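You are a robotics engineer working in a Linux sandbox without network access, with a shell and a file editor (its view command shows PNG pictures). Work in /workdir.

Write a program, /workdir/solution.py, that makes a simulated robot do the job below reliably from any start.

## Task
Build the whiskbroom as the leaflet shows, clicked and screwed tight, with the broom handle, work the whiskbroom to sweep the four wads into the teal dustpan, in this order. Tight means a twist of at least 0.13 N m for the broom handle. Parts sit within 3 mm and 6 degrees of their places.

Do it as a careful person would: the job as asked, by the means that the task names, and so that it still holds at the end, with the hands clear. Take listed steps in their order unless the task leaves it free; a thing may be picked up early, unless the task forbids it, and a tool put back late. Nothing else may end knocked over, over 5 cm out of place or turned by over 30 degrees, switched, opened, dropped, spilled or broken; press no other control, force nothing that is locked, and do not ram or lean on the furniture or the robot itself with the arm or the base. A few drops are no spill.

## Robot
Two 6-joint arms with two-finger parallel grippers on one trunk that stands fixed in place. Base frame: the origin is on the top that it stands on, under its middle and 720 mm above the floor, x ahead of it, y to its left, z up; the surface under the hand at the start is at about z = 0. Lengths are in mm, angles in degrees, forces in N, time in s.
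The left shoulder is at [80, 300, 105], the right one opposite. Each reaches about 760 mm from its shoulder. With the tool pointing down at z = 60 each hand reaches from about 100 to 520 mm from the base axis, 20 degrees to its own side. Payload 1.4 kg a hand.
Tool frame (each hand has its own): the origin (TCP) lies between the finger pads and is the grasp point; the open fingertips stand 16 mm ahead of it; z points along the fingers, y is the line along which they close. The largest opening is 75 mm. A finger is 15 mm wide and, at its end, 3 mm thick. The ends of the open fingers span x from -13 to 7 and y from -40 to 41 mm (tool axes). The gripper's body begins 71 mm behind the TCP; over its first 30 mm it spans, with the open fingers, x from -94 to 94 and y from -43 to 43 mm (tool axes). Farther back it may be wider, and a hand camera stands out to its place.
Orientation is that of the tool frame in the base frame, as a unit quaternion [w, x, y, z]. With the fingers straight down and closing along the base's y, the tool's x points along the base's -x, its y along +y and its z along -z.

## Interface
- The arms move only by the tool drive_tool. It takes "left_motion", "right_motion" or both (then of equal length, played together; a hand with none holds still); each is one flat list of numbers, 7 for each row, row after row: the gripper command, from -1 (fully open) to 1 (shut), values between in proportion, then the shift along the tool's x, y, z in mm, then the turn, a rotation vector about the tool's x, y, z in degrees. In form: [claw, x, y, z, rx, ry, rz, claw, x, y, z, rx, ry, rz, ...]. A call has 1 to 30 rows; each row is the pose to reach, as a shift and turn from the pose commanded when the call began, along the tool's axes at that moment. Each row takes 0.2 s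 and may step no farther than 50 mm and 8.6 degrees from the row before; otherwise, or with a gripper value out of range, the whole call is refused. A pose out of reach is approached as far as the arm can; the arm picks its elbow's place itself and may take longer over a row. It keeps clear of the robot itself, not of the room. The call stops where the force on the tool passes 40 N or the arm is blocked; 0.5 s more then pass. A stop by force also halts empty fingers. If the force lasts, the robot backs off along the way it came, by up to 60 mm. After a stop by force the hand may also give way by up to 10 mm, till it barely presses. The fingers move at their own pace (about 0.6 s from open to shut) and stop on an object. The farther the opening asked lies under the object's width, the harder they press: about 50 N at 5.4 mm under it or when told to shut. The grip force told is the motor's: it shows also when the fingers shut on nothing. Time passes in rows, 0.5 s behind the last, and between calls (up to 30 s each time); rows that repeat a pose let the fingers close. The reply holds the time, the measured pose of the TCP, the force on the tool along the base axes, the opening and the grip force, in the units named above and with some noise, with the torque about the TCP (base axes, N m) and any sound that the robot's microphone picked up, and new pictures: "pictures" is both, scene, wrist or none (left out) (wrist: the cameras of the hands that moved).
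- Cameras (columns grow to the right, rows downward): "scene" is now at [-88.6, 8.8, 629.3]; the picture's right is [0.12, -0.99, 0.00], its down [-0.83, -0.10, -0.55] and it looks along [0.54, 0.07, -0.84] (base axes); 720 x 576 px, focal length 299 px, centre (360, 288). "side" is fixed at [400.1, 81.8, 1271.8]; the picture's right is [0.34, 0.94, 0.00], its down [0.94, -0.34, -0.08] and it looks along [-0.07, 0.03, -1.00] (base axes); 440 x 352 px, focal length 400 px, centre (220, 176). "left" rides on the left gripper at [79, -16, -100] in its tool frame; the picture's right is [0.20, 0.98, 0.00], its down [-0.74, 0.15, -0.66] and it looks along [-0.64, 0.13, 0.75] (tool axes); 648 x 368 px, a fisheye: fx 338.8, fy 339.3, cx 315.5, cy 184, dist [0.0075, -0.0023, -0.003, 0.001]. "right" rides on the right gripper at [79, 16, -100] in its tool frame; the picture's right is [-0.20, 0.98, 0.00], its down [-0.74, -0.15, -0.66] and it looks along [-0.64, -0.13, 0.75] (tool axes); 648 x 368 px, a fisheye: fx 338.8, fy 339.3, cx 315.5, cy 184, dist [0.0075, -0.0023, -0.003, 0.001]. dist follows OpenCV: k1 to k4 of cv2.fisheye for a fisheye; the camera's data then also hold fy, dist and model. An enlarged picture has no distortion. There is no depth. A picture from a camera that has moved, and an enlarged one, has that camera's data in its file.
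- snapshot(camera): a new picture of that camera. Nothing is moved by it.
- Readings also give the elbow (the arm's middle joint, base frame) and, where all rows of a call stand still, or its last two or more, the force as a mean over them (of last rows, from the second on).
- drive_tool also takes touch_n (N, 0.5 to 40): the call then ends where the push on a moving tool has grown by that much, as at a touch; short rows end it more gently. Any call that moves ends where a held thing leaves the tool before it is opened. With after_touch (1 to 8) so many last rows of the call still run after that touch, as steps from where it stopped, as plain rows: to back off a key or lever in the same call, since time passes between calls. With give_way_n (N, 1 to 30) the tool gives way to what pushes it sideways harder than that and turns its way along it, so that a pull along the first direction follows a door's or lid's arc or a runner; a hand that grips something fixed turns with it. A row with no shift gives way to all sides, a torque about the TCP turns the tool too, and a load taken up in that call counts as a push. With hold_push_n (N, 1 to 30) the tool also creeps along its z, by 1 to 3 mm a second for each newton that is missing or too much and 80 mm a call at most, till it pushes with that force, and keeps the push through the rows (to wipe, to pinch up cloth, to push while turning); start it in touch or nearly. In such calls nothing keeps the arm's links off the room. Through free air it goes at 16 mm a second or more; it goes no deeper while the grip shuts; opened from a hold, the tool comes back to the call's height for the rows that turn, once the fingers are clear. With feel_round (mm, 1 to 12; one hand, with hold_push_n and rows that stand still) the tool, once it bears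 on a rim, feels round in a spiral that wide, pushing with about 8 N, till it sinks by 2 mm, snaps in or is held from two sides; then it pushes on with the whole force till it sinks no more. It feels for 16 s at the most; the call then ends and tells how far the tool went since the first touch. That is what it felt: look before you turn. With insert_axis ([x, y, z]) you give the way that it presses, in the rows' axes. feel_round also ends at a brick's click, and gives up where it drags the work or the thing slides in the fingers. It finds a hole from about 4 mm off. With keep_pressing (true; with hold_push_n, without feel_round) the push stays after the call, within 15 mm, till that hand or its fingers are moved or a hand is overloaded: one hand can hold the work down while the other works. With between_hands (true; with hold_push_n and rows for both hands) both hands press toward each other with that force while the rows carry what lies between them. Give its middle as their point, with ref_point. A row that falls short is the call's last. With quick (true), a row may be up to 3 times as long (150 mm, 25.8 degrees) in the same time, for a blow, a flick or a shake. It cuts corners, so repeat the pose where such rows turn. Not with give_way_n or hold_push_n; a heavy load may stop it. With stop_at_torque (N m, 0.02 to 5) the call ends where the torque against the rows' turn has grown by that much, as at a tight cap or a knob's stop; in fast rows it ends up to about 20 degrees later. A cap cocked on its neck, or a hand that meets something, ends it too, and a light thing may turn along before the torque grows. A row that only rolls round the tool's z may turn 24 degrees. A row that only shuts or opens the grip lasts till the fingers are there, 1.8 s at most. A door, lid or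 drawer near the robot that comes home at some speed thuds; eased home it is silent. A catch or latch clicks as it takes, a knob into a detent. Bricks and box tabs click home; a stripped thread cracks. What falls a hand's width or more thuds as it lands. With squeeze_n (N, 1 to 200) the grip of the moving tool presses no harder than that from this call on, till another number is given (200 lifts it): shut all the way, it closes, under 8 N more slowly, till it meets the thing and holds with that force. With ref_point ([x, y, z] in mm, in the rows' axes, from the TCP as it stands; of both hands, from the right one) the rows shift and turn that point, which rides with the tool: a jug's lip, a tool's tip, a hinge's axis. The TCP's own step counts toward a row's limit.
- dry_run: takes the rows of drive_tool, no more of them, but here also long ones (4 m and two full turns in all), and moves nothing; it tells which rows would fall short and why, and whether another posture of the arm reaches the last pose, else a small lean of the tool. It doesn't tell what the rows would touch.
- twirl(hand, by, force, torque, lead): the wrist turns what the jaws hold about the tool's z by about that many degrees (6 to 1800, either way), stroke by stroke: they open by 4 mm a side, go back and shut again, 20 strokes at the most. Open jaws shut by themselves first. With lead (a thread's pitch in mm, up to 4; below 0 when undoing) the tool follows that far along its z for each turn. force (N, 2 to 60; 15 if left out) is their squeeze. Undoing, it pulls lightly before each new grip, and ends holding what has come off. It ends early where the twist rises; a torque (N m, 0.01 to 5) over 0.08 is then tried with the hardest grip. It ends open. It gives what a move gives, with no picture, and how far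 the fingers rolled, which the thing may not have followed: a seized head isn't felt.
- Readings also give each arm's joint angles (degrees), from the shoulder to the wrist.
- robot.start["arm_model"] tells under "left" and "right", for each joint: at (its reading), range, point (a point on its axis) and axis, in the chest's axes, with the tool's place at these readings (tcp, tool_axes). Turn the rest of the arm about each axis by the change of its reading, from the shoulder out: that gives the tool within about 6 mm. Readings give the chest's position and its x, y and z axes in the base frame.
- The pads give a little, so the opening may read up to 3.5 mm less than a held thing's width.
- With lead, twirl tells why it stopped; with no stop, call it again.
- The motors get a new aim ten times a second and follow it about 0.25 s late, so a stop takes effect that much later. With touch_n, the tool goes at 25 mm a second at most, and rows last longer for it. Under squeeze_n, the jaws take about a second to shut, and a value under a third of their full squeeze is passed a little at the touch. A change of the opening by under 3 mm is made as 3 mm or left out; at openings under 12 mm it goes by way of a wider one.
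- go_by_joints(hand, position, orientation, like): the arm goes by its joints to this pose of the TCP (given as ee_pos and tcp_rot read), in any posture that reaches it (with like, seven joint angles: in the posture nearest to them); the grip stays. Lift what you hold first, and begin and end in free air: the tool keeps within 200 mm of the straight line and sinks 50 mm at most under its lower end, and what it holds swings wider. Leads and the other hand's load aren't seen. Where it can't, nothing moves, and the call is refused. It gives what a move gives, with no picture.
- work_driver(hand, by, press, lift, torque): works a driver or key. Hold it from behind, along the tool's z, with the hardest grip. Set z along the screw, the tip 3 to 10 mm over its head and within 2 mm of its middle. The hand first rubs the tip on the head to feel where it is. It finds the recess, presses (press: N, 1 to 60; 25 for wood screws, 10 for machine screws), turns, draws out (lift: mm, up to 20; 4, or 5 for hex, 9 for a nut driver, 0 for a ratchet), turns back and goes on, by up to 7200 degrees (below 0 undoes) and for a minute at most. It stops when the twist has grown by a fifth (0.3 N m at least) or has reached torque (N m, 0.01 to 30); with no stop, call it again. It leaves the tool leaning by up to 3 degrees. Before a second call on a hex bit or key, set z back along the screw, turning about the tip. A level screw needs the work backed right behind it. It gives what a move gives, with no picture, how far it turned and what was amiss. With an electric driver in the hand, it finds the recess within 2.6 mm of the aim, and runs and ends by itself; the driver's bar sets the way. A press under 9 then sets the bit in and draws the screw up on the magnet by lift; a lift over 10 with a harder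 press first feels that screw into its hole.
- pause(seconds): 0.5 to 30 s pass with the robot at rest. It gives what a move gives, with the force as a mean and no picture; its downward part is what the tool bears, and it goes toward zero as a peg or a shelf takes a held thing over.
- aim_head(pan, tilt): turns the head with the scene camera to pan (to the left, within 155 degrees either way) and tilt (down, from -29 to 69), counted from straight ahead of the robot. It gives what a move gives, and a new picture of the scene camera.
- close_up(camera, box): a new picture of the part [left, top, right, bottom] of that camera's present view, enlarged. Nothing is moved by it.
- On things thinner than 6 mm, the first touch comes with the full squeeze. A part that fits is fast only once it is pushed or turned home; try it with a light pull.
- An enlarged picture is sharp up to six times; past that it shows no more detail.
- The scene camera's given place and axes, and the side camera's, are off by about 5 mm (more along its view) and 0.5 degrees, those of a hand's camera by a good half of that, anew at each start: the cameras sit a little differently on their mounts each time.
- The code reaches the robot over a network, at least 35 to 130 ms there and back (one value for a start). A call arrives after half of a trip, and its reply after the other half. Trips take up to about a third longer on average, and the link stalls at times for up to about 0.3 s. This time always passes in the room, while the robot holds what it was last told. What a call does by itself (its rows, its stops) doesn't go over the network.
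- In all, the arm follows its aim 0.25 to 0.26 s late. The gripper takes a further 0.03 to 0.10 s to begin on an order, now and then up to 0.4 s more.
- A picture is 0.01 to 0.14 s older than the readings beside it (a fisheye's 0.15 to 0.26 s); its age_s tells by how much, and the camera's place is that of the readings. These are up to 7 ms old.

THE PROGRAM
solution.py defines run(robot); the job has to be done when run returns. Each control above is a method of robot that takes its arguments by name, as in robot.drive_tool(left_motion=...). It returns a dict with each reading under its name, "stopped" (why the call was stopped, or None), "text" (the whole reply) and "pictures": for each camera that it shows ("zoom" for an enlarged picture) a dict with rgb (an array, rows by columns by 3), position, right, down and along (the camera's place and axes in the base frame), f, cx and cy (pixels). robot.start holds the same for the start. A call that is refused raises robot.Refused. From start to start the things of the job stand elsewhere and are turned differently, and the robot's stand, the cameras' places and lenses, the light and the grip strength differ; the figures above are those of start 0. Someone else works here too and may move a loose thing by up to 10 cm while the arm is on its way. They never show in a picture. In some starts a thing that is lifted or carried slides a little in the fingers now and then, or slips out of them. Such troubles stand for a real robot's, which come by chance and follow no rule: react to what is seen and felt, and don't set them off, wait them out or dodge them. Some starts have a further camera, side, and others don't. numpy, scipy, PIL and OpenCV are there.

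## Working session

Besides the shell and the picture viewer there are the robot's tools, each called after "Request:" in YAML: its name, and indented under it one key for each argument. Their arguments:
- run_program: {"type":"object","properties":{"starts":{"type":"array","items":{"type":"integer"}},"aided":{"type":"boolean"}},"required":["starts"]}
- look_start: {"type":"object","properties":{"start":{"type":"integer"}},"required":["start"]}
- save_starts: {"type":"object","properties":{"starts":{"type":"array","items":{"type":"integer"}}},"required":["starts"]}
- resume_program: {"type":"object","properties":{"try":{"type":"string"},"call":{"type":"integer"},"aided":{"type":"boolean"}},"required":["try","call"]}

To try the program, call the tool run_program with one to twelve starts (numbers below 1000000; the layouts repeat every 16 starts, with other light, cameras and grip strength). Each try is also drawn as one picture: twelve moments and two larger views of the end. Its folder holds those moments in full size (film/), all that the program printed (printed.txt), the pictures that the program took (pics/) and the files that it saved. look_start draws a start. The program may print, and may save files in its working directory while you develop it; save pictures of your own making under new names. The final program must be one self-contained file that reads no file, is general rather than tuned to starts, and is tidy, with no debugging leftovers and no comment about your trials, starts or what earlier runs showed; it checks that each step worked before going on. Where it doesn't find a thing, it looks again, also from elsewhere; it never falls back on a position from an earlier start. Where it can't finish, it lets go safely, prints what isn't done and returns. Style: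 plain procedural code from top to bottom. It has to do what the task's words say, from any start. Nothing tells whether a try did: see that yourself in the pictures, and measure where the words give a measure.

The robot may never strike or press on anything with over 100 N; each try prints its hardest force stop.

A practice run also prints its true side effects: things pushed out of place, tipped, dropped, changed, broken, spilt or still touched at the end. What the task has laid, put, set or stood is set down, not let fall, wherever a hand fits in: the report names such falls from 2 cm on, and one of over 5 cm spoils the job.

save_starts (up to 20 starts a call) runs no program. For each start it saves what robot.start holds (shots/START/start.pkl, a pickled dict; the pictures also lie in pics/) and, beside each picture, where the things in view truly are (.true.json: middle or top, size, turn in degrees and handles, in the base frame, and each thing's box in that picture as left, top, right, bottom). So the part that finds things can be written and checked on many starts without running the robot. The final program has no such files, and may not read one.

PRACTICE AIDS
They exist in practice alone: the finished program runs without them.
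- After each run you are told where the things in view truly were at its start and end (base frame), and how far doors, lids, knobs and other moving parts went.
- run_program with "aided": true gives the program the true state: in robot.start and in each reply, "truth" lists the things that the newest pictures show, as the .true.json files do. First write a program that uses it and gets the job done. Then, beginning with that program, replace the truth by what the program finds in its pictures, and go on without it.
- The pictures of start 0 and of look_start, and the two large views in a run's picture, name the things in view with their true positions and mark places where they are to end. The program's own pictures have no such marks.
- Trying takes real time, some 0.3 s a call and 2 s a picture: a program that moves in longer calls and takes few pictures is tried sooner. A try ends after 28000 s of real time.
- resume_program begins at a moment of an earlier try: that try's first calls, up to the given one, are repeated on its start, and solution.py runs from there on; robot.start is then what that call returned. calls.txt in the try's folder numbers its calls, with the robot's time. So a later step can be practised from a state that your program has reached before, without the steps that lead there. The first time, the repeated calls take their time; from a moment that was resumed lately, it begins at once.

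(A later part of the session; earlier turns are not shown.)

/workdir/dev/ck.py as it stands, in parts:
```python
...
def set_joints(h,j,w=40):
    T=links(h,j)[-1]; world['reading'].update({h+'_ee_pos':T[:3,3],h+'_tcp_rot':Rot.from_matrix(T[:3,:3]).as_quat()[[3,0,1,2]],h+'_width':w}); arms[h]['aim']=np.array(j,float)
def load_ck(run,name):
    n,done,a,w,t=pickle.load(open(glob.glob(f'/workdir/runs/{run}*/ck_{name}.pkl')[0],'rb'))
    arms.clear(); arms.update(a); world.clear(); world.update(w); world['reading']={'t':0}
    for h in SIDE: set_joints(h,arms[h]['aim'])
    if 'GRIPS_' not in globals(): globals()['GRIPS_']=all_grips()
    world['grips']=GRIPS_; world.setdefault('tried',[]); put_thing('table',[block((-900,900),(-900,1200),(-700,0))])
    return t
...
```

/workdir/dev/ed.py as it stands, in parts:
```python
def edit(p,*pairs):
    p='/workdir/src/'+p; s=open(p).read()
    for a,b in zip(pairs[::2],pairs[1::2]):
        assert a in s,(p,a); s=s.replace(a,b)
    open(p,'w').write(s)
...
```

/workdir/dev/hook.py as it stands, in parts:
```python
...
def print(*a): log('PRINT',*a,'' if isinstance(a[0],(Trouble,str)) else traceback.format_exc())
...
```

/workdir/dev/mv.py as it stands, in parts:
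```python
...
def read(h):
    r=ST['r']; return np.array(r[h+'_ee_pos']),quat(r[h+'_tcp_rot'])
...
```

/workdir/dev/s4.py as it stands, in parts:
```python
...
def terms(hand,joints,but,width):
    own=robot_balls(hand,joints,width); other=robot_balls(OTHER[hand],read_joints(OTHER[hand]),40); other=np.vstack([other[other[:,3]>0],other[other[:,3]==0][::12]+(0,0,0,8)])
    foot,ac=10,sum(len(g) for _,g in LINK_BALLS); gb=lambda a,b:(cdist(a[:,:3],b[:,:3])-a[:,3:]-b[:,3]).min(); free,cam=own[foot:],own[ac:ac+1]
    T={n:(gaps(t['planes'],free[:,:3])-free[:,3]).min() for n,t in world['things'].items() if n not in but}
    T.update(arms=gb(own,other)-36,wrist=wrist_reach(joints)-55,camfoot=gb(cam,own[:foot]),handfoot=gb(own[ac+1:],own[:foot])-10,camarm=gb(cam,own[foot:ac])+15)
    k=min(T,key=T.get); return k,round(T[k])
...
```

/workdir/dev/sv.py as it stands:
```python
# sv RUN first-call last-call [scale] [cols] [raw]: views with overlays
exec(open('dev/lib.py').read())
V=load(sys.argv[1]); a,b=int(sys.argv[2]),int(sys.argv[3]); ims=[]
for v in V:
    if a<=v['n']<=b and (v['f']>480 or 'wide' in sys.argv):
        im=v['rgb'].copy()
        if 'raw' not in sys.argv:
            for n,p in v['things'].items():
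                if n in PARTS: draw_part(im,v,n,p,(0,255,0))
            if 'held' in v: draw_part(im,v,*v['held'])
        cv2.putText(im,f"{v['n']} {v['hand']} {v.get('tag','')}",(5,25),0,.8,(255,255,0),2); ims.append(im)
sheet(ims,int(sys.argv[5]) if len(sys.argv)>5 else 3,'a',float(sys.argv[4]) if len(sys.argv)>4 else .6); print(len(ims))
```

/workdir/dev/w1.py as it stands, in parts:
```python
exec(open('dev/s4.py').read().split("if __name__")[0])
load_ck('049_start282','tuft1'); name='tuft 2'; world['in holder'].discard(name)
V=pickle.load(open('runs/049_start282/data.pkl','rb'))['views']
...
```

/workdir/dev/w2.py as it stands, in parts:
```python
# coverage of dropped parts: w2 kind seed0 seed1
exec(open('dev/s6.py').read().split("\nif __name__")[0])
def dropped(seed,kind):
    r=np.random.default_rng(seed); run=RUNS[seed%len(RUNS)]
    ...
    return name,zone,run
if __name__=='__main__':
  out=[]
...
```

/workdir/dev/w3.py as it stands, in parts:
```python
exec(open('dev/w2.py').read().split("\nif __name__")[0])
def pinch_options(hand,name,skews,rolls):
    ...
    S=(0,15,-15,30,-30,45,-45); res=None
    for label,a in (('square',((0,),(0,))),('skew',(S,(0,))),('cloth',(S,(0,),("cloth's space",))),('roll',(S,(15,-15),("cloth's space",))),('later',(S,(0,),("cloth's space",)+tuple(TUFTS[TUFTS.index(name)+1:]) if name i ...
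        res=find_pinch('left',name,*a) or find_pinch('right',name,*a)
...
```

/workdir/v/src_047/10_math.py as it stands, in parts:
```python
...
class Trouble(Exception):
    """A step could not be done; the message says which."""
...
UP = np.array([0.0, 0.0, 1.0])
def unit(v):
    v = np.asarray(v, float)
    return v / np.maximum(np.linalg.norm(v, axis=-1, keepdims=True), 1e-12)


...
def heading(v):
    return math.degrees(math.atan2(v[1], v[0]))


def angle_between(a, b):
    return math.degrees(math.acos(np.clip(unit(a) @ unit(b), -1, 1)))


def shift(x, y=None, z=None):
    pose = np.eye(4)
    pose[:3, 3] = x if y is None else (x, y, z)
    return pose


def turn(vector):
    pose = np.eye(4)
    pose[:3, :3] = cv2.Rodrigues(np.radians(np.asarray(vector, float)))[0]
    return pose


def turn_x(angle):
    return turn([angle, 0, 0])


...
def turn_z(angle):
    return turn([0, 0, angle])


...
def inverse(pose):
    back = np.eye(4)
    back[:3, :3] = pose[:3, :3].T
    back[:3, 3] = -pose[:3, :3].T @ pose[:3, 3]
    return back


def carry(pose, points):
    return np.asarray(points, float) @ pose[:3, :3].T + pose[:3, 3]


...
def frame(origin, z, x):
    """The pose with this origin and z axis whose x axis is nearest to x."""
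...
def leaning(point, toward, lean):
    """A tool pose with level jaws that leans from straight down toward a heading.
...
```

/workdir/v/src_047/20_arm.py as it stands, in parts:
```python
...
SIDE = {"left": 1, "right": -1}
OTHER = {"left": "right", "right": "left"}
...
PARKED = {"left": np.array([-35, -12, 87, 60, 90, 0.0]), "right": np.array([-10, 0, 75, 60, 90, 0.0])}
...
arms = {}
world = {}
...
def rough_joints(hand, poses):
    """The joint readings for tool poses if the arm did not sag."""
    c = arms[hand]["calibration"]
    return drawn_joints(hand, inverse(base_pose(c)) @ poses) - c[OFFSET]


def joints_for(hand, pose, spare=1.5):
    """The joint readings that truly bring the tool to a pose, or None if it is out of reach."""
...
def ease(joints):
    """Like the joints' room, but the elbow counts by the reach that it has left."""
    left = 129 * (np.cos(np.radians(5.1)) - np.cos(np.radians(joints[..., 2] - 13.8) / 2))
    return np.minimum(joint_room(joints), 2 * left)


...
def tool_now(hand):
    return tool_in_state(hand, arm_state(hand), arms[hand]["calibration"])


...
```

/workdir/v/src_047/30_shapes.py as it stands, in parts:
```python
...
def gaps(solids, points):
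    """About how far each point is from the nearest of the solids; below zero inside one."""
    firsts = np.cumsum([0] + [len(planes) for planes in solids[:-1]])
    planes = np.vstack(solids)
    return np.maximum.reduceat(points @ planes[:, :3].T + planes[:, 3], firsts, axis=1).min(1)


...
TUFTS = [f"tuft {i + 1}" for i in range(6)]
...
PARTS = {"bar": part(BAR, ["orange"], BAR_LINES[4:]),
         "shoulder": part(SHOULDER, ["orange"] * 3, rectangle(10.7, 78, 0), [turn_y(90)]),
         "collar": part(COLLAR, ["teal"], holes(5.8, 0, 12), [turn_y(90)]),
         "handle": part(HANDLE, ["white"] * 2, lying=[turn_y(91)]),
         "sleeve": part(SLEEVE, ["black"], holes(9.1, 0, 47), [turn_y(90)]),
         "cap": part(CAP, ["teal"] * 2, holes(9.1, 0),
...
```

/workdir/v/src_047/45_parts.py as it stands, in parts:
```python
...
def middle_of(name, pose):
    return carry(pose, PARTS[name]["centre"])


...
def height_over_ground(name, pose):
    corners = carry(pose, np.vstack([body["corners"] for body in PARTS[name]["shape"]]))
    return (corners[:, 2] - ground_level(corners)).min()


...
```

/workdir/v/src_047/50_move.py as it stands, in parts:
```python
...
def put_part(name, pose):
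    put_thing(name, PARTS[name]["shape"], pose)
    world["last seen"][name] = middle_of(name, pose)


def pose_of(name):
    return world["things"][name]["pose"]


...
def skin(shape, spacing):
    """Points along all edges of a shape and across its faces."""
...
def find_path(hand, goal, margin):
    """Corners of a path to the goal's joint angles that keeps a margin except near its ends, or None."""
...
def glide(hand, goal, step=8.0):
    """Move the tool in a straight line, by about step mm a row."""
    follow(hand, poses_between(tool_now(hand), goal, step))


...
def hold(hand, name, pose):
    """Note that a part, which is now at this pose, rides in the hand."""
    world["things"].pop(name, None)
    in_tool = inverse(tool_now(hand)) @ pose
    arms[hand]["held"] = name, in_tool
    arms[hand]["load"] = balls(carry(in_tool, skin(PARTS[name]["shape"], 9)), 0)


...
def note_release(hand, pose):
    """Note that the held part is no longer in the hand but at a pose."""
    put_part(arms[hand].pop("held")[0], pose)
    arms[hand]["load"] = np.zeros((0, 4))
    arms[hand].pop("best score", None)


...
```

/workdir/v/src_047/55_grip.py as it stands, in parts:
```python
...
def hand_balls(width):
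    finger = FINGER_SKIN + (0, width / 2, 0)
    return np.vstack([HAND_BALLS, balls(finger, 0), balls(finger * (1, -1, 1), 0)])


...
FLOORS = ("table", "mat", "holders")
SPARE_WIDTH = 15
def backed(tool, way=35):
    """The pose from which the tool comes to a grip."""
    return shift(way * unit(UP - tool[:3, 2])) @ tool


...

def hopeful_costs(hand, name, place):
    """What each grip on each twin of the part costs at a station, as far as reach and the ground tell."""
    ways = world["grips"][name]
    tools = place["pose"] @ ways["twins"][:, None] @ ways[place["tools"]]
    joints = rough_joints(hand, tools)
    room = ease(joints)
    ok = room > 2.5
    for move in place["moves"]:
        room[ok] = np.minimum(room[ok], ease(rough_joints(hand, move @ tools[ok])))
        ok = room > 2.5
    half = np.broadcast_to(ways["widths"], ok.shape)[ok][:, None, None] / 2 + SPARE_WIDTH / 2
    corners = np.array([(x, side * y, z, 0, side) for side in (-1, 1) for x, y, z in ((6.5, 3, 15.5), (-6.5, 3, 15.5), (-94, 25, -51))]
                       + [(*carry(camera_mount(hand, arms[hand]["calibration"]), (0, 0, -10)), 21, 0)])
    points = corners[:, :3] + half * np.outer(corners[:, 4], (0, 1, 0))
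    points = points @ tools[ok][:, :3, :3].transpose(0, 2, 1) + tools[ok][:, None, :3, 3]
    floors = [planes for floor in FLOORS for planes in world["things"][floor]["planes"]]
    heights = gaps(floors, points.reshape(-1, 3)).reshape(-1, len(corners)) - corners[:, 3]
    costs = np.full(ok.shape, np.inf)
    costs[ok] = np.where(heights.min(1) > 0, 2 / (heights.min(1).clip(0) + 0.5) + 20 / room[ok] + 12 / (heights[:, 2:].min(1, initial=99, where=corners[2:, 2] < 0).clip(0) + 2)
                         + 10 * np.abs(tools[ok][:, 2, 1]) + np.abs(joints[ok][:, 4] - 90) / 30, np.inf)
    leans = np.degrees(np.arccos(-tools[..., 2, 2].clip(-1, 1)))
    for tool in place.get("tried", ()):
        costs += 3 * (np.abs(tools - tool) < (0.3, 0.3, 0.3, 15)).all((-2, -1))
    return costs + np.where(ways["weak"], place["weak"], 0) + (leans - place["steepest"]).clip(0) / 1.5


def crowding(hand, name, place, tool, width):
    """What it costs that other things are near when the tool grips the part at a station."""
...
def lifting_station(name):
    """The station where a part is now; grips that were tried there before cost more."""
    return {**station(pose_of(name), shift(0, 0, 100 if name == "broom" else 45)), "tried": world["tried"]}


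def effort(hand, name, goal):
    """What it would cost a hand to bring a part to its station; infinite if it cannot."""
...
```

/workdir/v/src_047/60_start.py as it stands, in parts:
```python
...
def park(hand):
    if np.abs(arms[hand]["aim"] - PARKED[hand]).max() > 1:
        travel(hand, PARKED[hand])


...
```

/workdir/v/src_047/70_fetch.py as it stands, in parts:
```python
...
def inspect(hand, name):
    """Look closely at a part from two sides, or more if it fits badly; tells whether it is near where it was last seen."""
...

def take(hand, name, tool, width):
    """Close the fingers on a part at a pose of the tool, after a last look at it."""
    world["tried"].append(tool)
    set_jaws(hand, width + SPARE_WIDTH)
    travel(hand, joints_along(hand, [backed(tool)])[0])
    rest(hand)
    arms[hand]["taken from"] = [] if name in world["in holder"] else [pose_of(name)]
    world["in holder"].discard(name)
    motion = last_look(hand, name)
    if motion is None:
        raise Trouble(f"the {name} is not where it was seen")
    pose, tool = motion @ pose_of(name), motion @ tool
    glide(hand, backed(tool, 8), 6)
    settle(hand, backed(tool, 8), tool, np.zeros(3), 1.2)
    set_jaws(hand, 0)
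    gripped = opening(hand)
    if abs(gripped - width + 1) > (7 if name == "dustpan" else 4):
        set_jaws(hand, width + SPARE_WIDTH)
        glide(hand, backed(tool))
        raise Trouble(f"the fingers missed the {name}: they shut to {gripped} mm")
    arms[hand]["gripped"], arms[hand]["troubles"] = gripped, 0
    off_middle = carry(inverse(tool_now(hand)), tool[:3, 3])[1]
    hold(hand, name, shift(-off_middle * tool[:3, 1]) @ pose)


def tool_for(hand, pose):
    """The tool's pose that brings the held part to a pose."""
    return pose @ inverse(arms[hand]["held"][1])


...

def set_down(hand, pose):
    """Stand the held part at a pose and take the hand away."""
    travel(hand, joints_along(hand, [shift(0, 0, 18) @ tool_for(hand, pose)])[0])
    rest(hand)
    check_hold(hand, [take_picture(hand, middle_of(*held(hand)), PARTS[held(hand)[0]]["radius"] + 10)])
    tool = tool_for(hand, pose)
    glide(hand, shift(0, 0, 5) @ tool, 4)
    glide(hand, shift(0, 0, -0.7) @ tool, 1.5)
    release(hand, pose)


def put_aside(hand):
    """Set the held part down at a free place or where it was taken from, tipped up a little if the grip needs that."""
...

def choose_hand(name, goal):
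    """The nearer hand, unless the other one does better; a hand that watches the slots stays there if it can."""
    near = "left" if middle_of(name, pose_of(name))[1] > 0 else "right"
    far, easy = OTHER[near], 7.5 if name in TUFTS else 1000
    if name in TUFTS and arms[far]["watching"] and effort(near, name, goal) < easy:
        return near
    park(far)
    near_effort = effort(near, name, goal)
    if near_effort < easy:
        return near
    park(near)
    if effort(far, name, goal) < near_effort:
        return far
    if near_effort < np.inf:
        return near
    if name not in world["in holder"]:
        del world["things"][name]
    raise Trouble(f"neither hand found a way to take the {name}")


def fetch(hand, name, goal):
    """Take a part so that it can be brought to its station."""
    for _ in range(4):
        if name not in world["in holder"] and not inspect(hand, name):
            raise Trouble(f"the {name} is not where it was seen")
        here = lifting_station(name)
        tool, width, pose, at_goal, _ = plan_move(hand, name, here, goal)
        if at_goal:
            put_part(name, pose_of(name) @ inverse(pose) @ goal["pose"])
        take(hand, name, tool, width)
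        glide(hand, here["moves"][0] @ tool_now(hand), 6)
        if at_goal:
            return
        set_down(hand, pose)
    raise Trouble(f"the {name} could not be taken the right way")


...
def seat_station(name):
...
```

View /workdir/v/a.png

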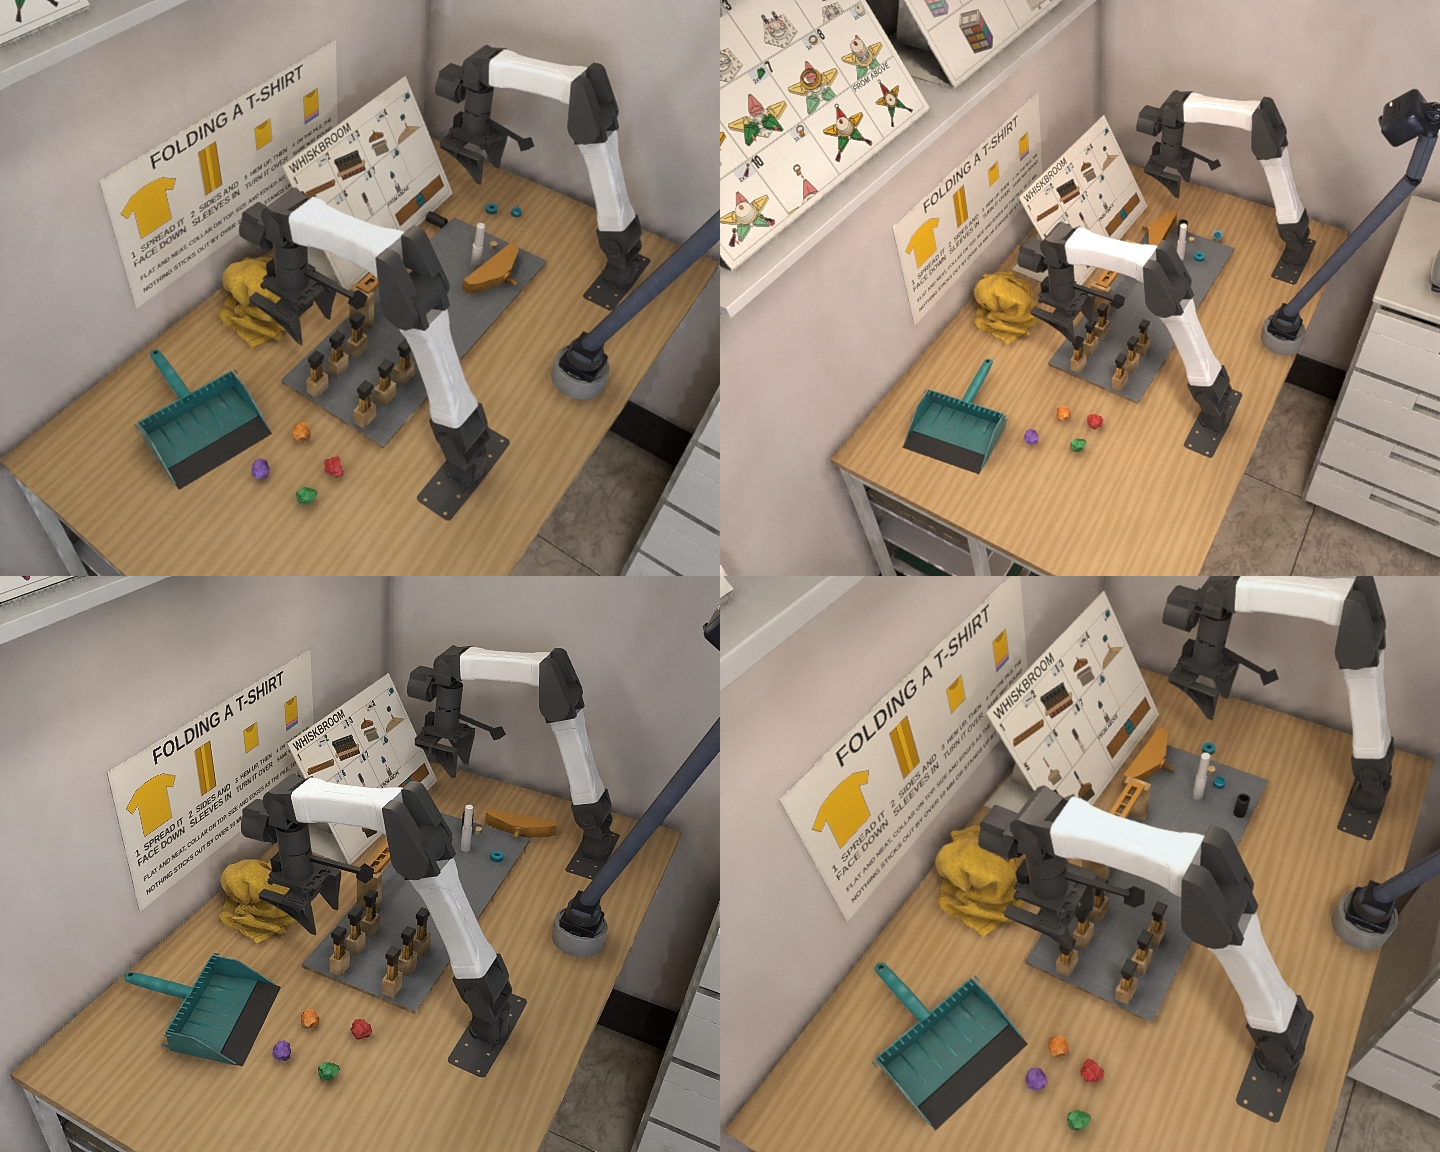

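```bash
cd /workdir && cat src/10_math.py | sed -n 1,34p && sed -n 120,130p src/10_math.py && grep -n "def rough_joints" -A28 src/20_arm.py && grep -n "def ease" -A8 src/20_arm.py && grep -n "def joints_for" -A22 src/20_arm.py && cat dev/ed.py dev/lib.py
```

```text
"""Build the whiskbroom in its jig and sweep the wads into the dustpan.

Lengths are in mm and angles in degrees. A pose is a 4 x 4 matrix. All places are
kept in the kit's frame: its origin is on the table under the middle of the jig,
x points away from the robot, y along the bristle bar to the left, and z up.
Each arm learns where it truly is in that frame from its own camera's pictures.
"""
import math

import cv2
import numpy as np
from scipy.ndimage import minimum_filter1d
from scipy.optimize import least_squares
from scipy.spatial import ConvexHull
from scipy.spatial.distance import cdist


class Trouble(Exception):
    """A step could not be done; the message says which."""


class NoView(Trouble):
    """A camera could not be brought to where it sees a place."""


# What ends an attempt at a step: a trouble, or a calculation that breaks down on odd data.
SETBACKS = (Trouble, ArithmeticError, LookupError, ValueError)


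# ---------------------------------------------------------------- poses

UP = np.array([0.0, 0.0, 1.0])


    return pose


def leaning(point, toward, lean):
    """A tool pose with level jaws that leans from straight down toward a heading.

    With a lean above zero the camera is on the lower side.
    """
    return shift(point) @ turn_z(toward) @ turn_y(180 - lean)


107:def rough_joints(hand, poses):
108-    """The joint readings for tool poses if the arm did not sag."""
109-    c = arms[hand]["calibration"]
110-    return drawn_joints(hand, inverse(base_pose(c)) @ poses) - c[OFFSET]
111-
112-
113-def joints_for(hand, pose, spare=1.5):
114-    """The joint readings that truly bring the tool to a pose, or None if it is out of reach."""
115-    joints = rough_joints(hand, pose)
116-    if joint_room(joints) < spare - 1:
117-        return None
118-    joints = joints - arms[hand]["calibration"][SAG] * weight_torques(hand, joints)
119-    return joints if joint_room(joints) >= spare else None
120-
121-
122-def joint_room(joints):
123-    """How far the nearest joint is from its end stop; a nearly stretched elbow counts as one."""
124-    return np.minimum(joints - JOINT_RANGE[:, 0], JOINT_RANGE[:, 1] - joints).min(-1)
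125-
126-
127-def ease(joints):
128-    """Like the joints' room, but the elbow counts by the reach that it has left."""
129-    left = 129 * (np.cos(np.radians(5.1)) - np.cos(np.radians(joints[..., 2] - 13.8) / 2))
130-    return np.minimum(joint_room(joints), 2 * left)
131-
132-
133-def wrist_reach(joints):
134-    """How far the wrist is ahead of the first joint's axis; behind it, the robot would take another posture."""
135-    upper, fore, wrist = np.radians(np.cumsum(joints[1:4]))
127:def ease(joints):
128-    """Like the joints' room, but the elbow counts by the reach that it has left."""
129-    left = 129 * (np.cos(np.radians(5.1)) - np.cos(np.radians(joints[..., 2] - 13.8) / 2))
130-    return np.minimum(joint_room(joints), 2 * left)
131-
132-
133-def wrist_reach(joints):
134-    """How far the wrist is ahead of the first joint's axis; behind it, the robot would take another posture."""
135-    upper, fore, wrist = np.radians(np.cumsum(joints[1:4]))
113:def joints_for(hand, pose, spare=1.5):
114-    """The joint readings that truly bring the tool to a pose, or None if it is out of reach."""
115-    joints = rough_joints(hand, pose)
116-    if joint_room(joints) < spare - 1:
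117-        return None
118-    joints = joints - arms[hand]["calibration"][SAG] * weight_torques(hand, joints)
119-    return joints if joint_room(joints) >= spare else None
120-
121-
122-def joint_room(joints):
123-    """How far the nearest joint is from its end stop; a nearly stretched elbow counts as one."""
124-    return np.minimum(joints - JOINT_RANGE[:, 0], JOINT_RANGE[:, 1] - joints).min(-1)
125-
126-
127-def ease(joints):
128-    """Like the joints' room, but the elbow counts by the reach that it has left."""
129-    left = 129 * (np.cos(np.radians(5.1)) - np.cos(np.radians(joints[..., 2] - 13.8) / 2))
130-    return np.minimum(joint_room(joints), 2 * left)
131-
132-
133-def wrist_reach(joints):
134-    """How far the wrist is ahead of the first joint's axis; behind it, the robot would take another posture."""
135-    upper, fore, wrist = np.radians(np.cumsum(joints[1:4]))
def edit(p,*pairs):
    p='/workdir/src/'+p; s=open(p).read()
    for a,b in zip(pairs[::2],pairs[1::2]):
        assert a in s,(p,a); s=s.replace(a,b)
    open(p,'w').write(s)
def between(p,a,b,new):
    p='/workdir/src/'+p; s=open(p).read(); i=s.index(a); j=s.index(b,i) if b else len(s); open(p,'w').write(s[:i]+new+s[j:])
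import sys,pickle,glob,json,time,os
import numpy as np
np.set_printoptions(precision=2,suppress=True,linewidth=170)
for _f in sorted(glob.glob('/workdir/src/*.py')): exec(compile(open(_f).read(),_f,'exec'))
exec(open('/workdir/dev/draw.py').read())
```

```bash
cd /workdir && python - <<'E'
exec(open('dev/ed.py').read())
edit('10_math.py','import math\n','import math\nfrom itertools import product\n')
s=open('src/55_grip.py').read().rstrip('\n')+'''


def pinches(hand, name):
    """Ways to pinch a lying part anywhere along it, also askew: the cost, the tool's pose and the width between the fingers."""
    pose, own = pose_of(name), skin(PARTS[name]["shape"], 4)
    points, top = carry(pose, own), own[:, 2].max()
    floors = [planes for floor in FLOORS[:2] for planes in world["things"][floor]["planes"]]
    for height, skew, back, lean, roll in product(np.linspace(6, top - 5, int(top / 18) + 1), range(-45, 46, 15), (0, 180),
                                                  range(-48, 61, 12), (-15, 0, 15)):
        tool = leaning(carry(pose, (0, 0, height)), heading(pose[:3, 2]) + skew + back, lean) @ turn_x(roll) @ shift(0, 0, -10)
        if ease(rough_joints(hand, tool)) < 2:
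            continue
        x, y, z = carry(inverse(tool), points).T
        between = y[(z < 17) & (x < 9) & (x > 0.91 * z - 23)]
        width = np.ptp(between)
        tool = tool @ shift(0, between.min() + width / 2, 0)
        around = hand_balls(width + SPARE_WIDTH)
        sunk = max(0, 1 - (gaps(floors, carry(tool, around[:, :3])) - around[:, 3]).min())
        if sunk < 5 and width + SPARE_WIDTH < 75:
            yield abs(skew) / 15 + abs(height - top / 2) / 30 + abs(roll) / 10 + sunk, shift(0, 0, sunk) @ tool, width


def plan_pinch(hand, name):
    """The tool's pose and the width for the best pinch that has room, or None."""
    here, best, best_cost = lifting_station(name), None, np.inf
    for cost, tool, width in sorted(pinches(hand, name), key=lambda pinch: pinch[0]):
        cost += 3 * sum(is_like(tool, tried) for tried in here["tried"])
        if cost < best_cost and cost + (crowded := crowding(hand, name, here, tool, width)) < best_cost:
            best, best_cost = (tool, width), cost + crowded
    return best


'''
open('src/55_grip.py','w').write(s)
edit('55_grip.py','''        costs += 3 * (np.abs(tools - tool) < (0.3, 0.3, 0.3, 15)).all((-2, -1))
''','''        costs += 3 * is_like(tools, tool)
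''','''def hopeful_costs(''','''def is_like(tools, tool):
    return (np.abs(tools - tool) < (0.3, 0.3, 0.3, 15)).all((-2, -1))


def hopeful_costs(''')
edit('70_fetch.py','''def take(hand, name, tool, width):
    """Close the fingers on a part at a pose of the tool, after a last look at it."""
''','''def take(hand, name, tool, width, pinch=False):
    """Close the fingers on a part at a pose of the tool, after a last look at it; a pinch may turn out narrower."""
''','''    if abs(gripped - width + 1) > (7 if name == "dustpan" else 4):
''','''    slack = 7 if name == "dustpan" else 4
    if not (5 if pinch else width - 1 - slack) <= gripped <= width - 1 + slack:
''')
between('70_fetch.py','def choose_hand(','def fetch(','''def pick_out(name):
    """Pinch a part that lies too tight for a proper grip and put it down at a free place."""
    for hand in sorted(SIDE, key=lambda hand: -SIDE[hand] * middle_of(name, pose_of(name))[1]):
        park(OTHER[hand])
        pinch = plan_pinch(hand, name) and inspect(hand, name) and plan_pinch(hand, name)
        if pinch:
            take(hand, name, *pinch, pinch=True)
            world["hand"], arms[hand]["troubles"] = hand, 1
            in_tool = arms[hand]["held"][1]
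            axis, square = in_tool[:3, 2], in_tool[:3, 2] * (1, 0, 1)
            swing = turn(angle_between(axis, square) * unit(np.cross(axis, square)))
            in_tool = shift(0, 0, 10) @ swing @ shift(0, 0, -10) @ in_tool
            hold(hand, name, tool_now(hand) @ shift(0, -in_tool[1, 3], 0) @ in_tool)
            glide(hand, shift(0, 0, 45) @ tool_now(hand), 4)
            return put_aside(hand)
        if name not in world["things"]:
            break
    world["things"].pop(name, None)
    raise Trouble(f"neither hand found a way to take the {name}")


def choose_hand(name, goal):
    """The nearer hand, unless the other one does better; a hand that watches the slots stays there if it can."""
    near = "left" if middle_of(name, pose_of(name))[1] > 0 else "right"
    far, easy = OTHER[near], 7.5 if name in TUFTS else 1000
    if name in TUFTS and arms[far]["watching"] and effort(near, name, goal) < easy:
        return near
    park(far)
    near_effort = effort(near, name, goal)
    if near_effort < easy:
        return near
    park(near)
    if effort(far, name, goal) < near_effort:
        return far
    if near_effort < np.inf:
        return near
    if name in world["in holder"]:
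        raise Trouble(f"neither hand found a way to take the {name}")
    pick_out(name)
    raise Trouble(f"the {name} had to be moved to a free place first")


''')
E
grep -n "^SIDE\|^OTHER" src/*.py; sed -n 35,56p src/10_math.py
cat > dev/w4.py <<'E'
exec(open('dev/w2.py').read().split("\nif __name__")[0])
def trial(name):
    out=[]
    for hand in SIDE:
        t=time.time(); p=plan_pinch(hand,name); t=time.time()-t
        if not p: continue
        tool,w=p; set_joints(hand,joints_for(hand,tool),w); pose=pose_of(name); arms[hand]['taken from']=[pose]; hold(hand,name,pose)
        in_tool = arms[hand]["held"][1]; tl=in_tool.copy()
        axis, square = in_tool[:3, 2], in_tool[:3, 2] * (1, 0, 1)
        swing = turn(angle_between(axis, square) * unit(np.cross(axis, square)))
        in_tool = shift(0, 0, 10) @ swing @ shift(0, 0, -10) @ in_tool
        hold(hand, name, tool_now(hand) @ shift(0, -in_tool[1, 3], 0) @ in_tool)
        set_joints(hand,joints_for(hand,shift(0,0,45)@tool),w)
        got=[]; globals()['set_down']=lambda h,p:got.append(p)
        try:
            put_aside(hand); path=find_path(hand,joints_for(hand,shift(0,0,18)@tool_for(hand,got[0])),12) or find_path(hand,joints_for(hand,shift(0,0,18)@tool_for(hand,got[0])),4)
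            note_release(hand,got[0]); set_joints(hand,PARKED[hand])
            res=middle_of(name,got[0]).round(),'path',path is not None,'then %.0f'%min(effort(h,name,seat_station(name)) for h in SIDE)
        except Trouble as e: res=e
        return hand,tf(tool),'skew %.0f w %.0f at %.0f'%(angle_between(axis,square),w,carry(inverse(tl),(0,0,10))[2]),'%.1fs'%t,res
if __name__=='__main__':
  for line in open(sys.argv[1]).readlines()[int(sys.argv[2])::2]:
    w=line.split()
    if w[4]=='1': continue
    name,zone,run=dropped(int(w[0]),'tuft' if 'tuft' in w[2] else w[2])
    print(w[0],name,zone,middle_of(name,pose_of(name)).round(),round(heading(pose_of(name)[:3,2])),trial(name),flush=True)
E
(python dev/w4.py v/w2c.txt 0 > v/w4a.txt 2>&1 & python dev/w4.py v/w2c.txt 1 > v/w4b.txt 2>&1; wait); sort -n v/w4a.txt v/w4b.txt
```

```text
src/20_arm.py:3:SIDE = {"left": 1, "right": -1}
src/20_arm.py:4:OTHER = {"left": "right", "right": "left"}

def unit(v):
    v = np.asarray(v, float)
    return v / np.maximum(np.linalg.norm(v, axis=-1, keepdims=True), 1e-12)


def length(v):
    return float(np.linalg.norm(v))


def wrap(angle, period=360.0):
    return (angle + period / 2) % period - period / 2


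def heading(v):
    return math.degrees(math.atan2(v[1], v[0]))


def angle_between(a, b):
    return math.degrees(math.acos(np.clip(unit(a) @ unit(b), -1, 1)))


1 cap jig [-47.  92.  24.] 52 ('left', 'h22 l12 hi', 'skew 25 w 27 at 5', '1.5s', (array([-125.,  -40.,   24.]), 'path', True, 'then 24'))
4 cap behind [ 74. -66.  13.] -9 ('right', 'h55 l28 lo', 'skew 37 w 28 at 6', '0.5s', (array([-125.,  -40.,   22.]), 'path', True, 'then 22'))
4 collar behind [ 74. -66.  14.] -9 ('right', 'h55 l28 lo', 'skew 35 w 31 at 5', '1.1s', (array([-125.,  -40.,   24.]), 'path', True, 'then 5'))
4 shoulder behind [ 74. -66.  24.] -9 None
4 sleeve behind [ 74. -66.  13.] -9 ('right', 'h55 l28 lo', 'skew 35 w 43 at 24', '1.1s', (array([-125.,  -40.,   22.]), 'path', True, 'then 5'))
5 cap behind [35. 41. 21.] -174 None
5 collar behind [35. 41. 24.] -174 None
5 sleeve behind [35. 41. 22.] -174 None
9 tuft 3 holders [ 11. 274.  21.] -140 ('left', 'h10 l12 lo', 'skew 30 w 26 at 58', '4.4s', (array([-125.,  -40.,   21.]), 'path', True, 'then 21'))
10 tuft 5 jig [-46. -53.  17.] -112 ('left', 'h23 l12 hi', 'skew 45 w 46 at 76', '4.1s', (array([-125.,  -40.,   17.]), 'path', True, 'then 9'))
12 tuft 4 behind [ 75. -30.   8.] 65 ('left', 'h-85 l60 lo', 'skew 30 w 45 at 60', '1.2s', (array([-125.,  -40.,   26.]), 'path', True, 'then 8'))
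13 tuft 6 far side [ 65. 304.   8.] 103 None
14 cap far side [  43. -120.   12.] -107 ('right', 'h106 l28 hi', 'skew 6 w 26 at 7', '0.2s', (array([-125.,  -40.,   22.]), 'path', True, 'then 20'))
15 tuft 6 jig [-30. -49.  17.] -101 ('left', 'h-146 l0 lo', 'skew 45 w 34 at 89', '4.9s', (array([-125.,  -40.,   17.]), 'path', True, 'then 10'))
16 tuft 4 open [-69. -70.  21.] 35 ('left', 'h35 l12 hi', 'skew 0 w 11 at 40', '1.1s', (array([-125.,  -40.,   21.]), 'path', True, 'then 22'))
18 tuft 6 open [-57. -59.  21.] 23 ('left', 'h23 l48 lo', 'skew 0 w 11 at 40', '0.6s', (array([-125.,  -40.,   21.]), 'path', True, 'then 23'))
21 collar behind [ 29. -32.  15.] 0 None
21 sleeve behind [ 29. -32.  33.] 0 None
21 tuft 2 far side [ 78. 174.   8.] 71 None
28 collar behind [49. 69. 14.] -84 None
28 handle behind [49. 69. 11.] -84 ('left', 'h96 l0 lo', 'skew 0 w 21 at 7', '2.0s', (array([-125.,  -40.,   20.]), 'path', True, 'then 9'))
28 sleeve behind [49. 69. 13.] -84 None
28 tuft 4 far side [ 58. 212.  12.] -78 ('left', 'h49 l19 lo', 'skew 3 w 15 at 24', '3.7s', (array([-125.,  -40.,   21.]), 'path', True, 'then 9'))
32 tuft 6 holders [  2. 298.  21.] -102 ('left', 'h-102 l12 lo', 'skew 0 w 12 at 58', '6.5s', (array([-125.,  -40.,   21.]), 'path', True, 'then 21'))
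34 tuft 1 behind [54. -8. 17.] -126 None
39 tuft 6 far side [ 73. 170.   8.] -85 None
41 tuft 4 behind [48. 37. 12.] 94 None
42 tuft 1 holders [-164.  300.   21.] -176 None
50 tuft 5 far side [ 43. 120.  21.] -100 ('left', 'h-100 l36 hi', 'skew 0 w 11 at 41', '1.0s', (array([-125.,  -40.,   21.]), 'path', True, 'then 24'))
52 tuft 6 open [-57. -61.  21.] -62 ('left', 'h-62 l48 lo', 'skew 0 w 11 at 41', '0.8s', (array([-125.,  -40.,   21.]), 'path', True, 'then 21'))
55 tuft 6 open [-171.   96.   21.] 32 ('left', 'h32 l12 lo', 'skew 0 w 10 at 40', '1.4s', (array([-125.,  -40.,   21.]), 'path', True, 'then 22'))
58 tuft 4 behind [ 47. -51.  17.] 110 None
62 tuft 3 holders [  4. 279.  21.] 95 ('left', 'h-137 l19 lo', 'skew 3 w 14 at 40', '2.8s', (array([-125.,  -40.,   21.]), 'path', True, 'then 22'))
64 tuft 4 behind [ 50. -74.  12.] -95 ('right', 'h137 l19 hi', 'skew 3 w 23 at 92', '2.5s', (array([-125.,  -40.,   21.]), 'path', True, 'then 12'))
65 tuft 2 jig [-45.  47.  17.] 82 ('left', 'h37 l24 hi', 'skew 45 w 47 at 22', '4.4s', (array([-125.,  -40.,   17.]), 'path', True, 'then 25'))
69 tuft 1 holders [-188.  175.   17.] -77 ('left', 'h-57 l50 lo', 'skew 11 w 26 at 6', '4.6s', (array([-188.,  175.,   17.]), 'path', True, 'then inf'))
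74 tuft 2 far side [ 81. 217.  12.] 95 None
77 tuft 1 jig [-36.  -8.  21.] 30 ('left', 'h30 l60 lo', 'skew 0 w 11 at 40', '1.0s', (array([-125.,  -40.,   31.]), 'path', True, 'then 20'))
78 tuft 5 behind [ 66. 108.   8.] -59 ('left', 'h-89 l12 hi', 'skew 30 w 31 at 8', '2.6s', (array([-125.,  -40.,   17.]), 'path', True, 'then 25'))
82 tuft 5 behind [ 49. -19.  12.] -97 None
85 tuft 5 far side [ 56. 223.   8.] 83 ('left', 'h83 l24 lo', 'skew 0 w 24 at 5', '3.6s', (array([-125.,  -40.,   17.]), 'path', True, 'then 24'))
90 tuft 4 open [ -74. -110.   21.] -43 ('left', 'h-43 l36 lo', 'skew 0 w 10 at 40', '0.8s', (array([-125.,  -40.,   21.]), 'path', True, 'then 20'))
91 tuft 5 far side [ 65. 234.   8.] 105 ('left', 'h-90 l12 lo', 'skew 15 w 27 at 91', '3.8s', (array([-125.,  -40.,   17.]), 'path', True, 'then 10'))
93 tuft 6 jig [-38.  83.  21.] 67 ('left', 'h67 l24 hi', 'skew 0 w 11 at 23', '3.1s', (array([-125.,  -40.,   21.]), 'path', True, 'then 24'))
94 tuft 1 far side [ 31. 193.  16.] 16 ('left', 'h16 l12 lo', 'skew 0 w 22 at 40', '1.4s', (array([-125.,  -40.,   17.]), 'path', True, 'then 24'))
95 tuft 3 open [-75.  90.  21.] -32 ('left', 'h-32 l36 lo', 'skew 0 w 10 at 40', '0.8s', (array([-125.,  -40.,   21.]), 'path', True, 'then 20'))
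99 tuft 6 holders [-18. 129.  21.] 13 ('left', 'h28 l60 lo', 'skew 15 w 14 at 6', '3.4s', (array([-125.,  -40.,   21.]), 'path', True, 'then 23'))
100 tuft 5 holders [-110.  154.   21.] 119 ('left', 'h-61 l24 lo', 'skew 0 w 11 at 23', '0.9s', (array([-125.,  -40.,   21.]), 'path', True, 'then 20'))
101 tuft 2 holders [-89. 220.  21.] 123 ('left', 'h-18 l39 lo', 'skew 23 w 23 at 41', '9.3s', (array([-125.,  -40.,   21.]), 'path', True, 'then 19'))
108 tuft 1 jig [-13. -60.  21.] 36 ('left', 'h21 l12 hi', 'skew 15 w 14 at 5', '2.4s', (array([-125.,  -40.,   21.]), 'path', True, 'then 23'))
109 tuft 4 far side [ 34. 293.  12.] -42 None
112 tuft 2 far side [ 46. 225.  16.] 6 ('left', 'h6 l12 lo', 'skew 0 w 23 at 23', '2.7s', (array([-125.,  -40.,   17.]), 'path', True, 'then 25'))
116 tuft 2 far side [ 56. 292.  16.] -18 None
119 tuft 3 holders [ 15. 234.  21.] -38 ('left', 'h-38 l12 lo', 'skew 0 w 12 at 58', '0.7s', (array([-125.,  -40.,   21.]), 'path', True, 'then 7'))
124 tuft 6 far side [ 30. 297.  21.] 179 ('left', 'h33 l28 lo', 'skew 6 w 15 at 40', '6.5s', (array([-125.,  -40.,   21.]), 'path', True, 'then 21'))
125 tuft 3 open [-52.  54.  21.] -25 ('left', 'h-25 l48 lo', 'skew 0 w 11 at 40', '0.9s', (array([-125.,  -40.,   21.]), 'path', True, 'then 25'))
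128 tuft 5 open [-58.  72.  21.] 55 ('left', 'h55 l48 lo', 'skew 0 w 11 at 40', '1.1s', (array([-125.,  -40.,   21.]), 'path', True, 'then 21'))
135 tuft 3 holders [-111.  268.   21.] -95 ('left', 'h85 l12 lo', 'skew 0 w 10 at 58', '5.0s', (array([-125.,  -40.,   21.]), 'path', True, 'then 21'))
139 tuft 3 far side [ 54. 209.  16.] 29 ('left', 'h62 l28 lo', 'skew 5 w 26 at 23', '6.4s', (array([-125.,  -40.,   26.]), 'path', True, 'then 27'))
141 tuft 3 behind [  89. -109.   12.] -25 ('left', 'h5 l24 lo', 'skew 30 w 26 at 40', '1.9s', (array([-125.,  -40.,   21.]), 'path', True, 'then 25'))
148 tuft 1 holders [-82. 287.  21.] -140 ('left', 'h10 l12 lo', 'skew 30 w 31 at 75', '11.1s', (array([-125.,  -40.,   21.]), 'path', True, 'then 11'))
```

```bash
cd /workdir && cat > dev/w5.py <<'E'
exec(open('dev/w4.py').read().split("\nif __name__")[0])
for spin in (0,90):
  load_ck('049_start282','tuft1'); name='tuft 2'; world['in holder'].discard(name)
  for h in SIDE: set_joints(h,PARKED[h],40)
  d=unit([59-14.5,64-18,-5.5])
  pose=frame((14.6,18,16),d,UP)@turn_z(spin); put_part(name,pose); print('spin',spin,middle_of(name,pose).round(),height_over_ground(name,pose).round(1),trial(name))
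E
python dev/w5.py; grep -h "tuft" runs/*/log.txt | grep -i "take \|PRINT" | awk '{$1=$2=$3=""; print}' | sed 's/tuft [0-9]/tuft/; s/\.[0-9]//g' | sort | uniq -c | sort -rn | head -40
```

```text
spin 0 [49. 53. 12.] -1.1 None
spin 90 [49. 53. 12.] -5.2 None
    158    take left tuft [23, 0]
    143    take left tuft [23, 75]
     57    take left tuft [23, 74]
     48    take right tuft [0, 17]
     31    take right tuft [0, 16]
     18    PRINT neither hand found a way to take the tuft
     12    PRINT the tuft was not found
      7    PRINT the right hand found no way to press the tuft
      7    PRINT no place was found to put the tuft down
      6    PRINT the tuft is not where it was seen
      6    PRINT the tuft did not go on
      6    PRINT the left hand found no way to take the tuft
      3    hand found no way to take the tuft
      2    take right tuft [39, 17]
      2    PRINT the right hand found no way to take the tuft
      1    take right tuft [38, 23]
      1    PRINT the tuft does not sit home
      1    PRINT the tuft did not click
      1    PRINT the fingers missed the tuft: they shut to 16 mm
```

```bash
cd /workdir && cat > dev/w6.py <<'E'
exec(open('dev/w4.py').read().split("\nif __name__")[0])
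load_ck('049_start282','tuft1'); name='tuft 2'; world['in holder'].discard(name)
for h in SIDE: set_joints(h,PARKED[h],40)
d=unit([59-14.5,64-18,-5.5])
pose=frame((14.6,18,16),d,UP); put_part(name,pose)
print({k:t['pose'][:3,3].round() for k,t in world['things'].items() if k in('leaflet','room')}, carry(pose_of('room'),(0,0,0)), [b['corners'].min(0) for b in world['things']["cloth's space"]['shape']])
for hand in SIDE:
    out=[]
    for cost,tool,w in pinches(hand,name):
        js=[joints_for(hand,p) for p in (tool,backed(tool,15),backed(tool),shift(0,0,45)@tool)]
        if any(j is None for j in js): continue
        T=[terms(hand,j,(name,'table','mat'),w+15) for j in js]
        out.append((min(t[1] for t in T),tf(tool),round(w),round(carry(inverse(pose),tool[:3,3])[2]),round(cost,1),T))
    out.sort(key=lambda o:-o[0]); print(hand,len(out))
    for o in out[:14]: print(o)
E
python dev/w6.py; python dev/sv.py 049_start282 116 128 0.6 3
```

```text
{'room': array([-407.,  -51.,   -4.]), 'leaflet': array([  84., -166.,    0.])} [-407.37  -51.     -4.1 ] [array([501.72, 100.  ,   0.  ])]
left 668
(0, 'h53 l19 lo', 45, 35, np.float64(8.5), [('bar', 0), ('bar', 2), ('bar', 4), ('posts', 3)])
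(-2, 'h1 l12 lo', 52, 57, np.float64(3.3), [("cloth's space", -2), ('posts', 4), ('posts', 6), ('posts', 13)])
(-6, 'h1 l0 lo', 42, 11, np.float64(4.7), [('bar', -6), ('bar', -2), ('bar', -1), ('bar', -1)])
(-6, 'h1 l60 lo', 34, 2, np.float64(7.6), [('bar', -6), ('bar', -6), ('bar', -5), ('bar', -6)])
(-6, 'h16 l60 lo', 31, -1, np.float64(6.6), [('bar', -6), ('bar', -6), ('bar', -5), ('bar', -6)])
(-6, 'h-1 l61 lo', 35, 3, np.float64(9.2), [('bar', -6), ('bar', -6), ('bar', -4), ('bar', -5)])
(-6, 'h14 l61 lo', 31, -1, np.float64(8.9), [('bar', -6), ('bar', -6), ('bar', -5), ('bar', -6)])
(-6, 'h1 l0 lo', 53, 24, np.float64(5.6), [("cloth's space", -6), ('posts', -3), ('posts', -2), ('posts', -2)])
(-6, 'h16 l0 lo', 39, 23, np.float64(4.6), [('leaflet', -6), ('bar', -3), ('bar', -1), ('bar', -1)])
(-6, 'h16 l12 lo', 37, 56, np.float64(2.3), [('leaflet', -6), ('posts', -3), ('posts', -1), ('posts', 4)])
(-6, 'h1 l24 lo', 51, 70, np.float64(3.9), [('bar', -6), ('posts', -3), ('posts', 5), ("cloth's space", 13)])
(-7, 'h-4 l50 lo', 35, 4, np.float64(7.8), [('posts', -7), ('bar', -6), ('bar', -6), ('bar', -5)])
(-7, 'h53 l19 lo', 44, 53, np.float64(9.5), [('leaflet', -7), ('leaflet', 3), ('posts', 8), ('posts', 12)])
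(-7, 'h-134 l12 lo', 21, 59, np.float64(0.3), [('posts', -7), ('bar', -6), ('bar', -5), ('bar', -4)])
right 299
(-6, 'h1 l60 lo', 34, 2, np.float64(7.6), [('bar', -6), ('bar', -6), ('bar', -5), ('bar', -6)])
(-6, 'h16 l60 lo', 31, -1, np.float64(6.6), [('bar', -6), ('bar', -6), ('bar', -5), ('bar', -6)])
(-6, 'h-1 l61 lo', 35, 3, np.float64(9.2), [('bar', -6), ('bar', -6), ('bar', -4), ('bar', -5)])
(-6, 'h14 l61 lo', 31, -1, np.float64(8.9), [('bar', -6), ('bar', -6), ('bar', -5), ('bar', -6)])
(-6, 'h108 l61 lo', 45, 12, np.float64(6.7), [('bar', -6), ('bar', -6), ('bar', -6), ('tuft 1', -6)])
(-6, 'h111 l50 lo', 56, 21, np.float64(7.9), [('bar', -6), ('tuft 1', -6), ('tuft 1', -6), ('bar', -6)])
(-6, 'h49 l28 lo', 32, 52, np.float64(7.5), [('bar', -6), ('bar', -5), ('bar', -1), ('posts', 2)])
(-7, 'h-4 l50 lo', 35, 4, np.float64(7.8), [('posts', -7), ('bar', -6), ('bar', -6), ('bar', -5)])
(-7, 'h111 l50 lo', 45, 12, np.float64(7.6), [('bar', -7), ('bar', -6), ('bar', -6), ('bar', -6)])
(-8, 'h53 l19 lo', 47, 19, np.float64(7.6), [('bar', -8), ('bar', -7), ('bar', -3), ('bar', 0)])
(-9, 'h-1 l61 lo', 47, 16, np.float64(8.5), [('posts', -9), ('posts', -9), ('posts', -6), ('bar', -5)])
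(-10, 'h1 l48 lo', 37, 4, np.float64(7.7), [('tuft 1', -10), ('bar', -5), ('bar', -6), ('tuft 1', -6)])
(-10, 'h68 l19 lo', 31, 3, np.float64(9.5), [('bar', -10), ('bar', -6), ('bar', -5), ('bar', -5)])
(-10, 'h11 l50 lo', 31, 0, np.float64(7.7), [('bar', -10), ('tuft 1', -6), ('bar', -6), ('bar', -6)])
3
```

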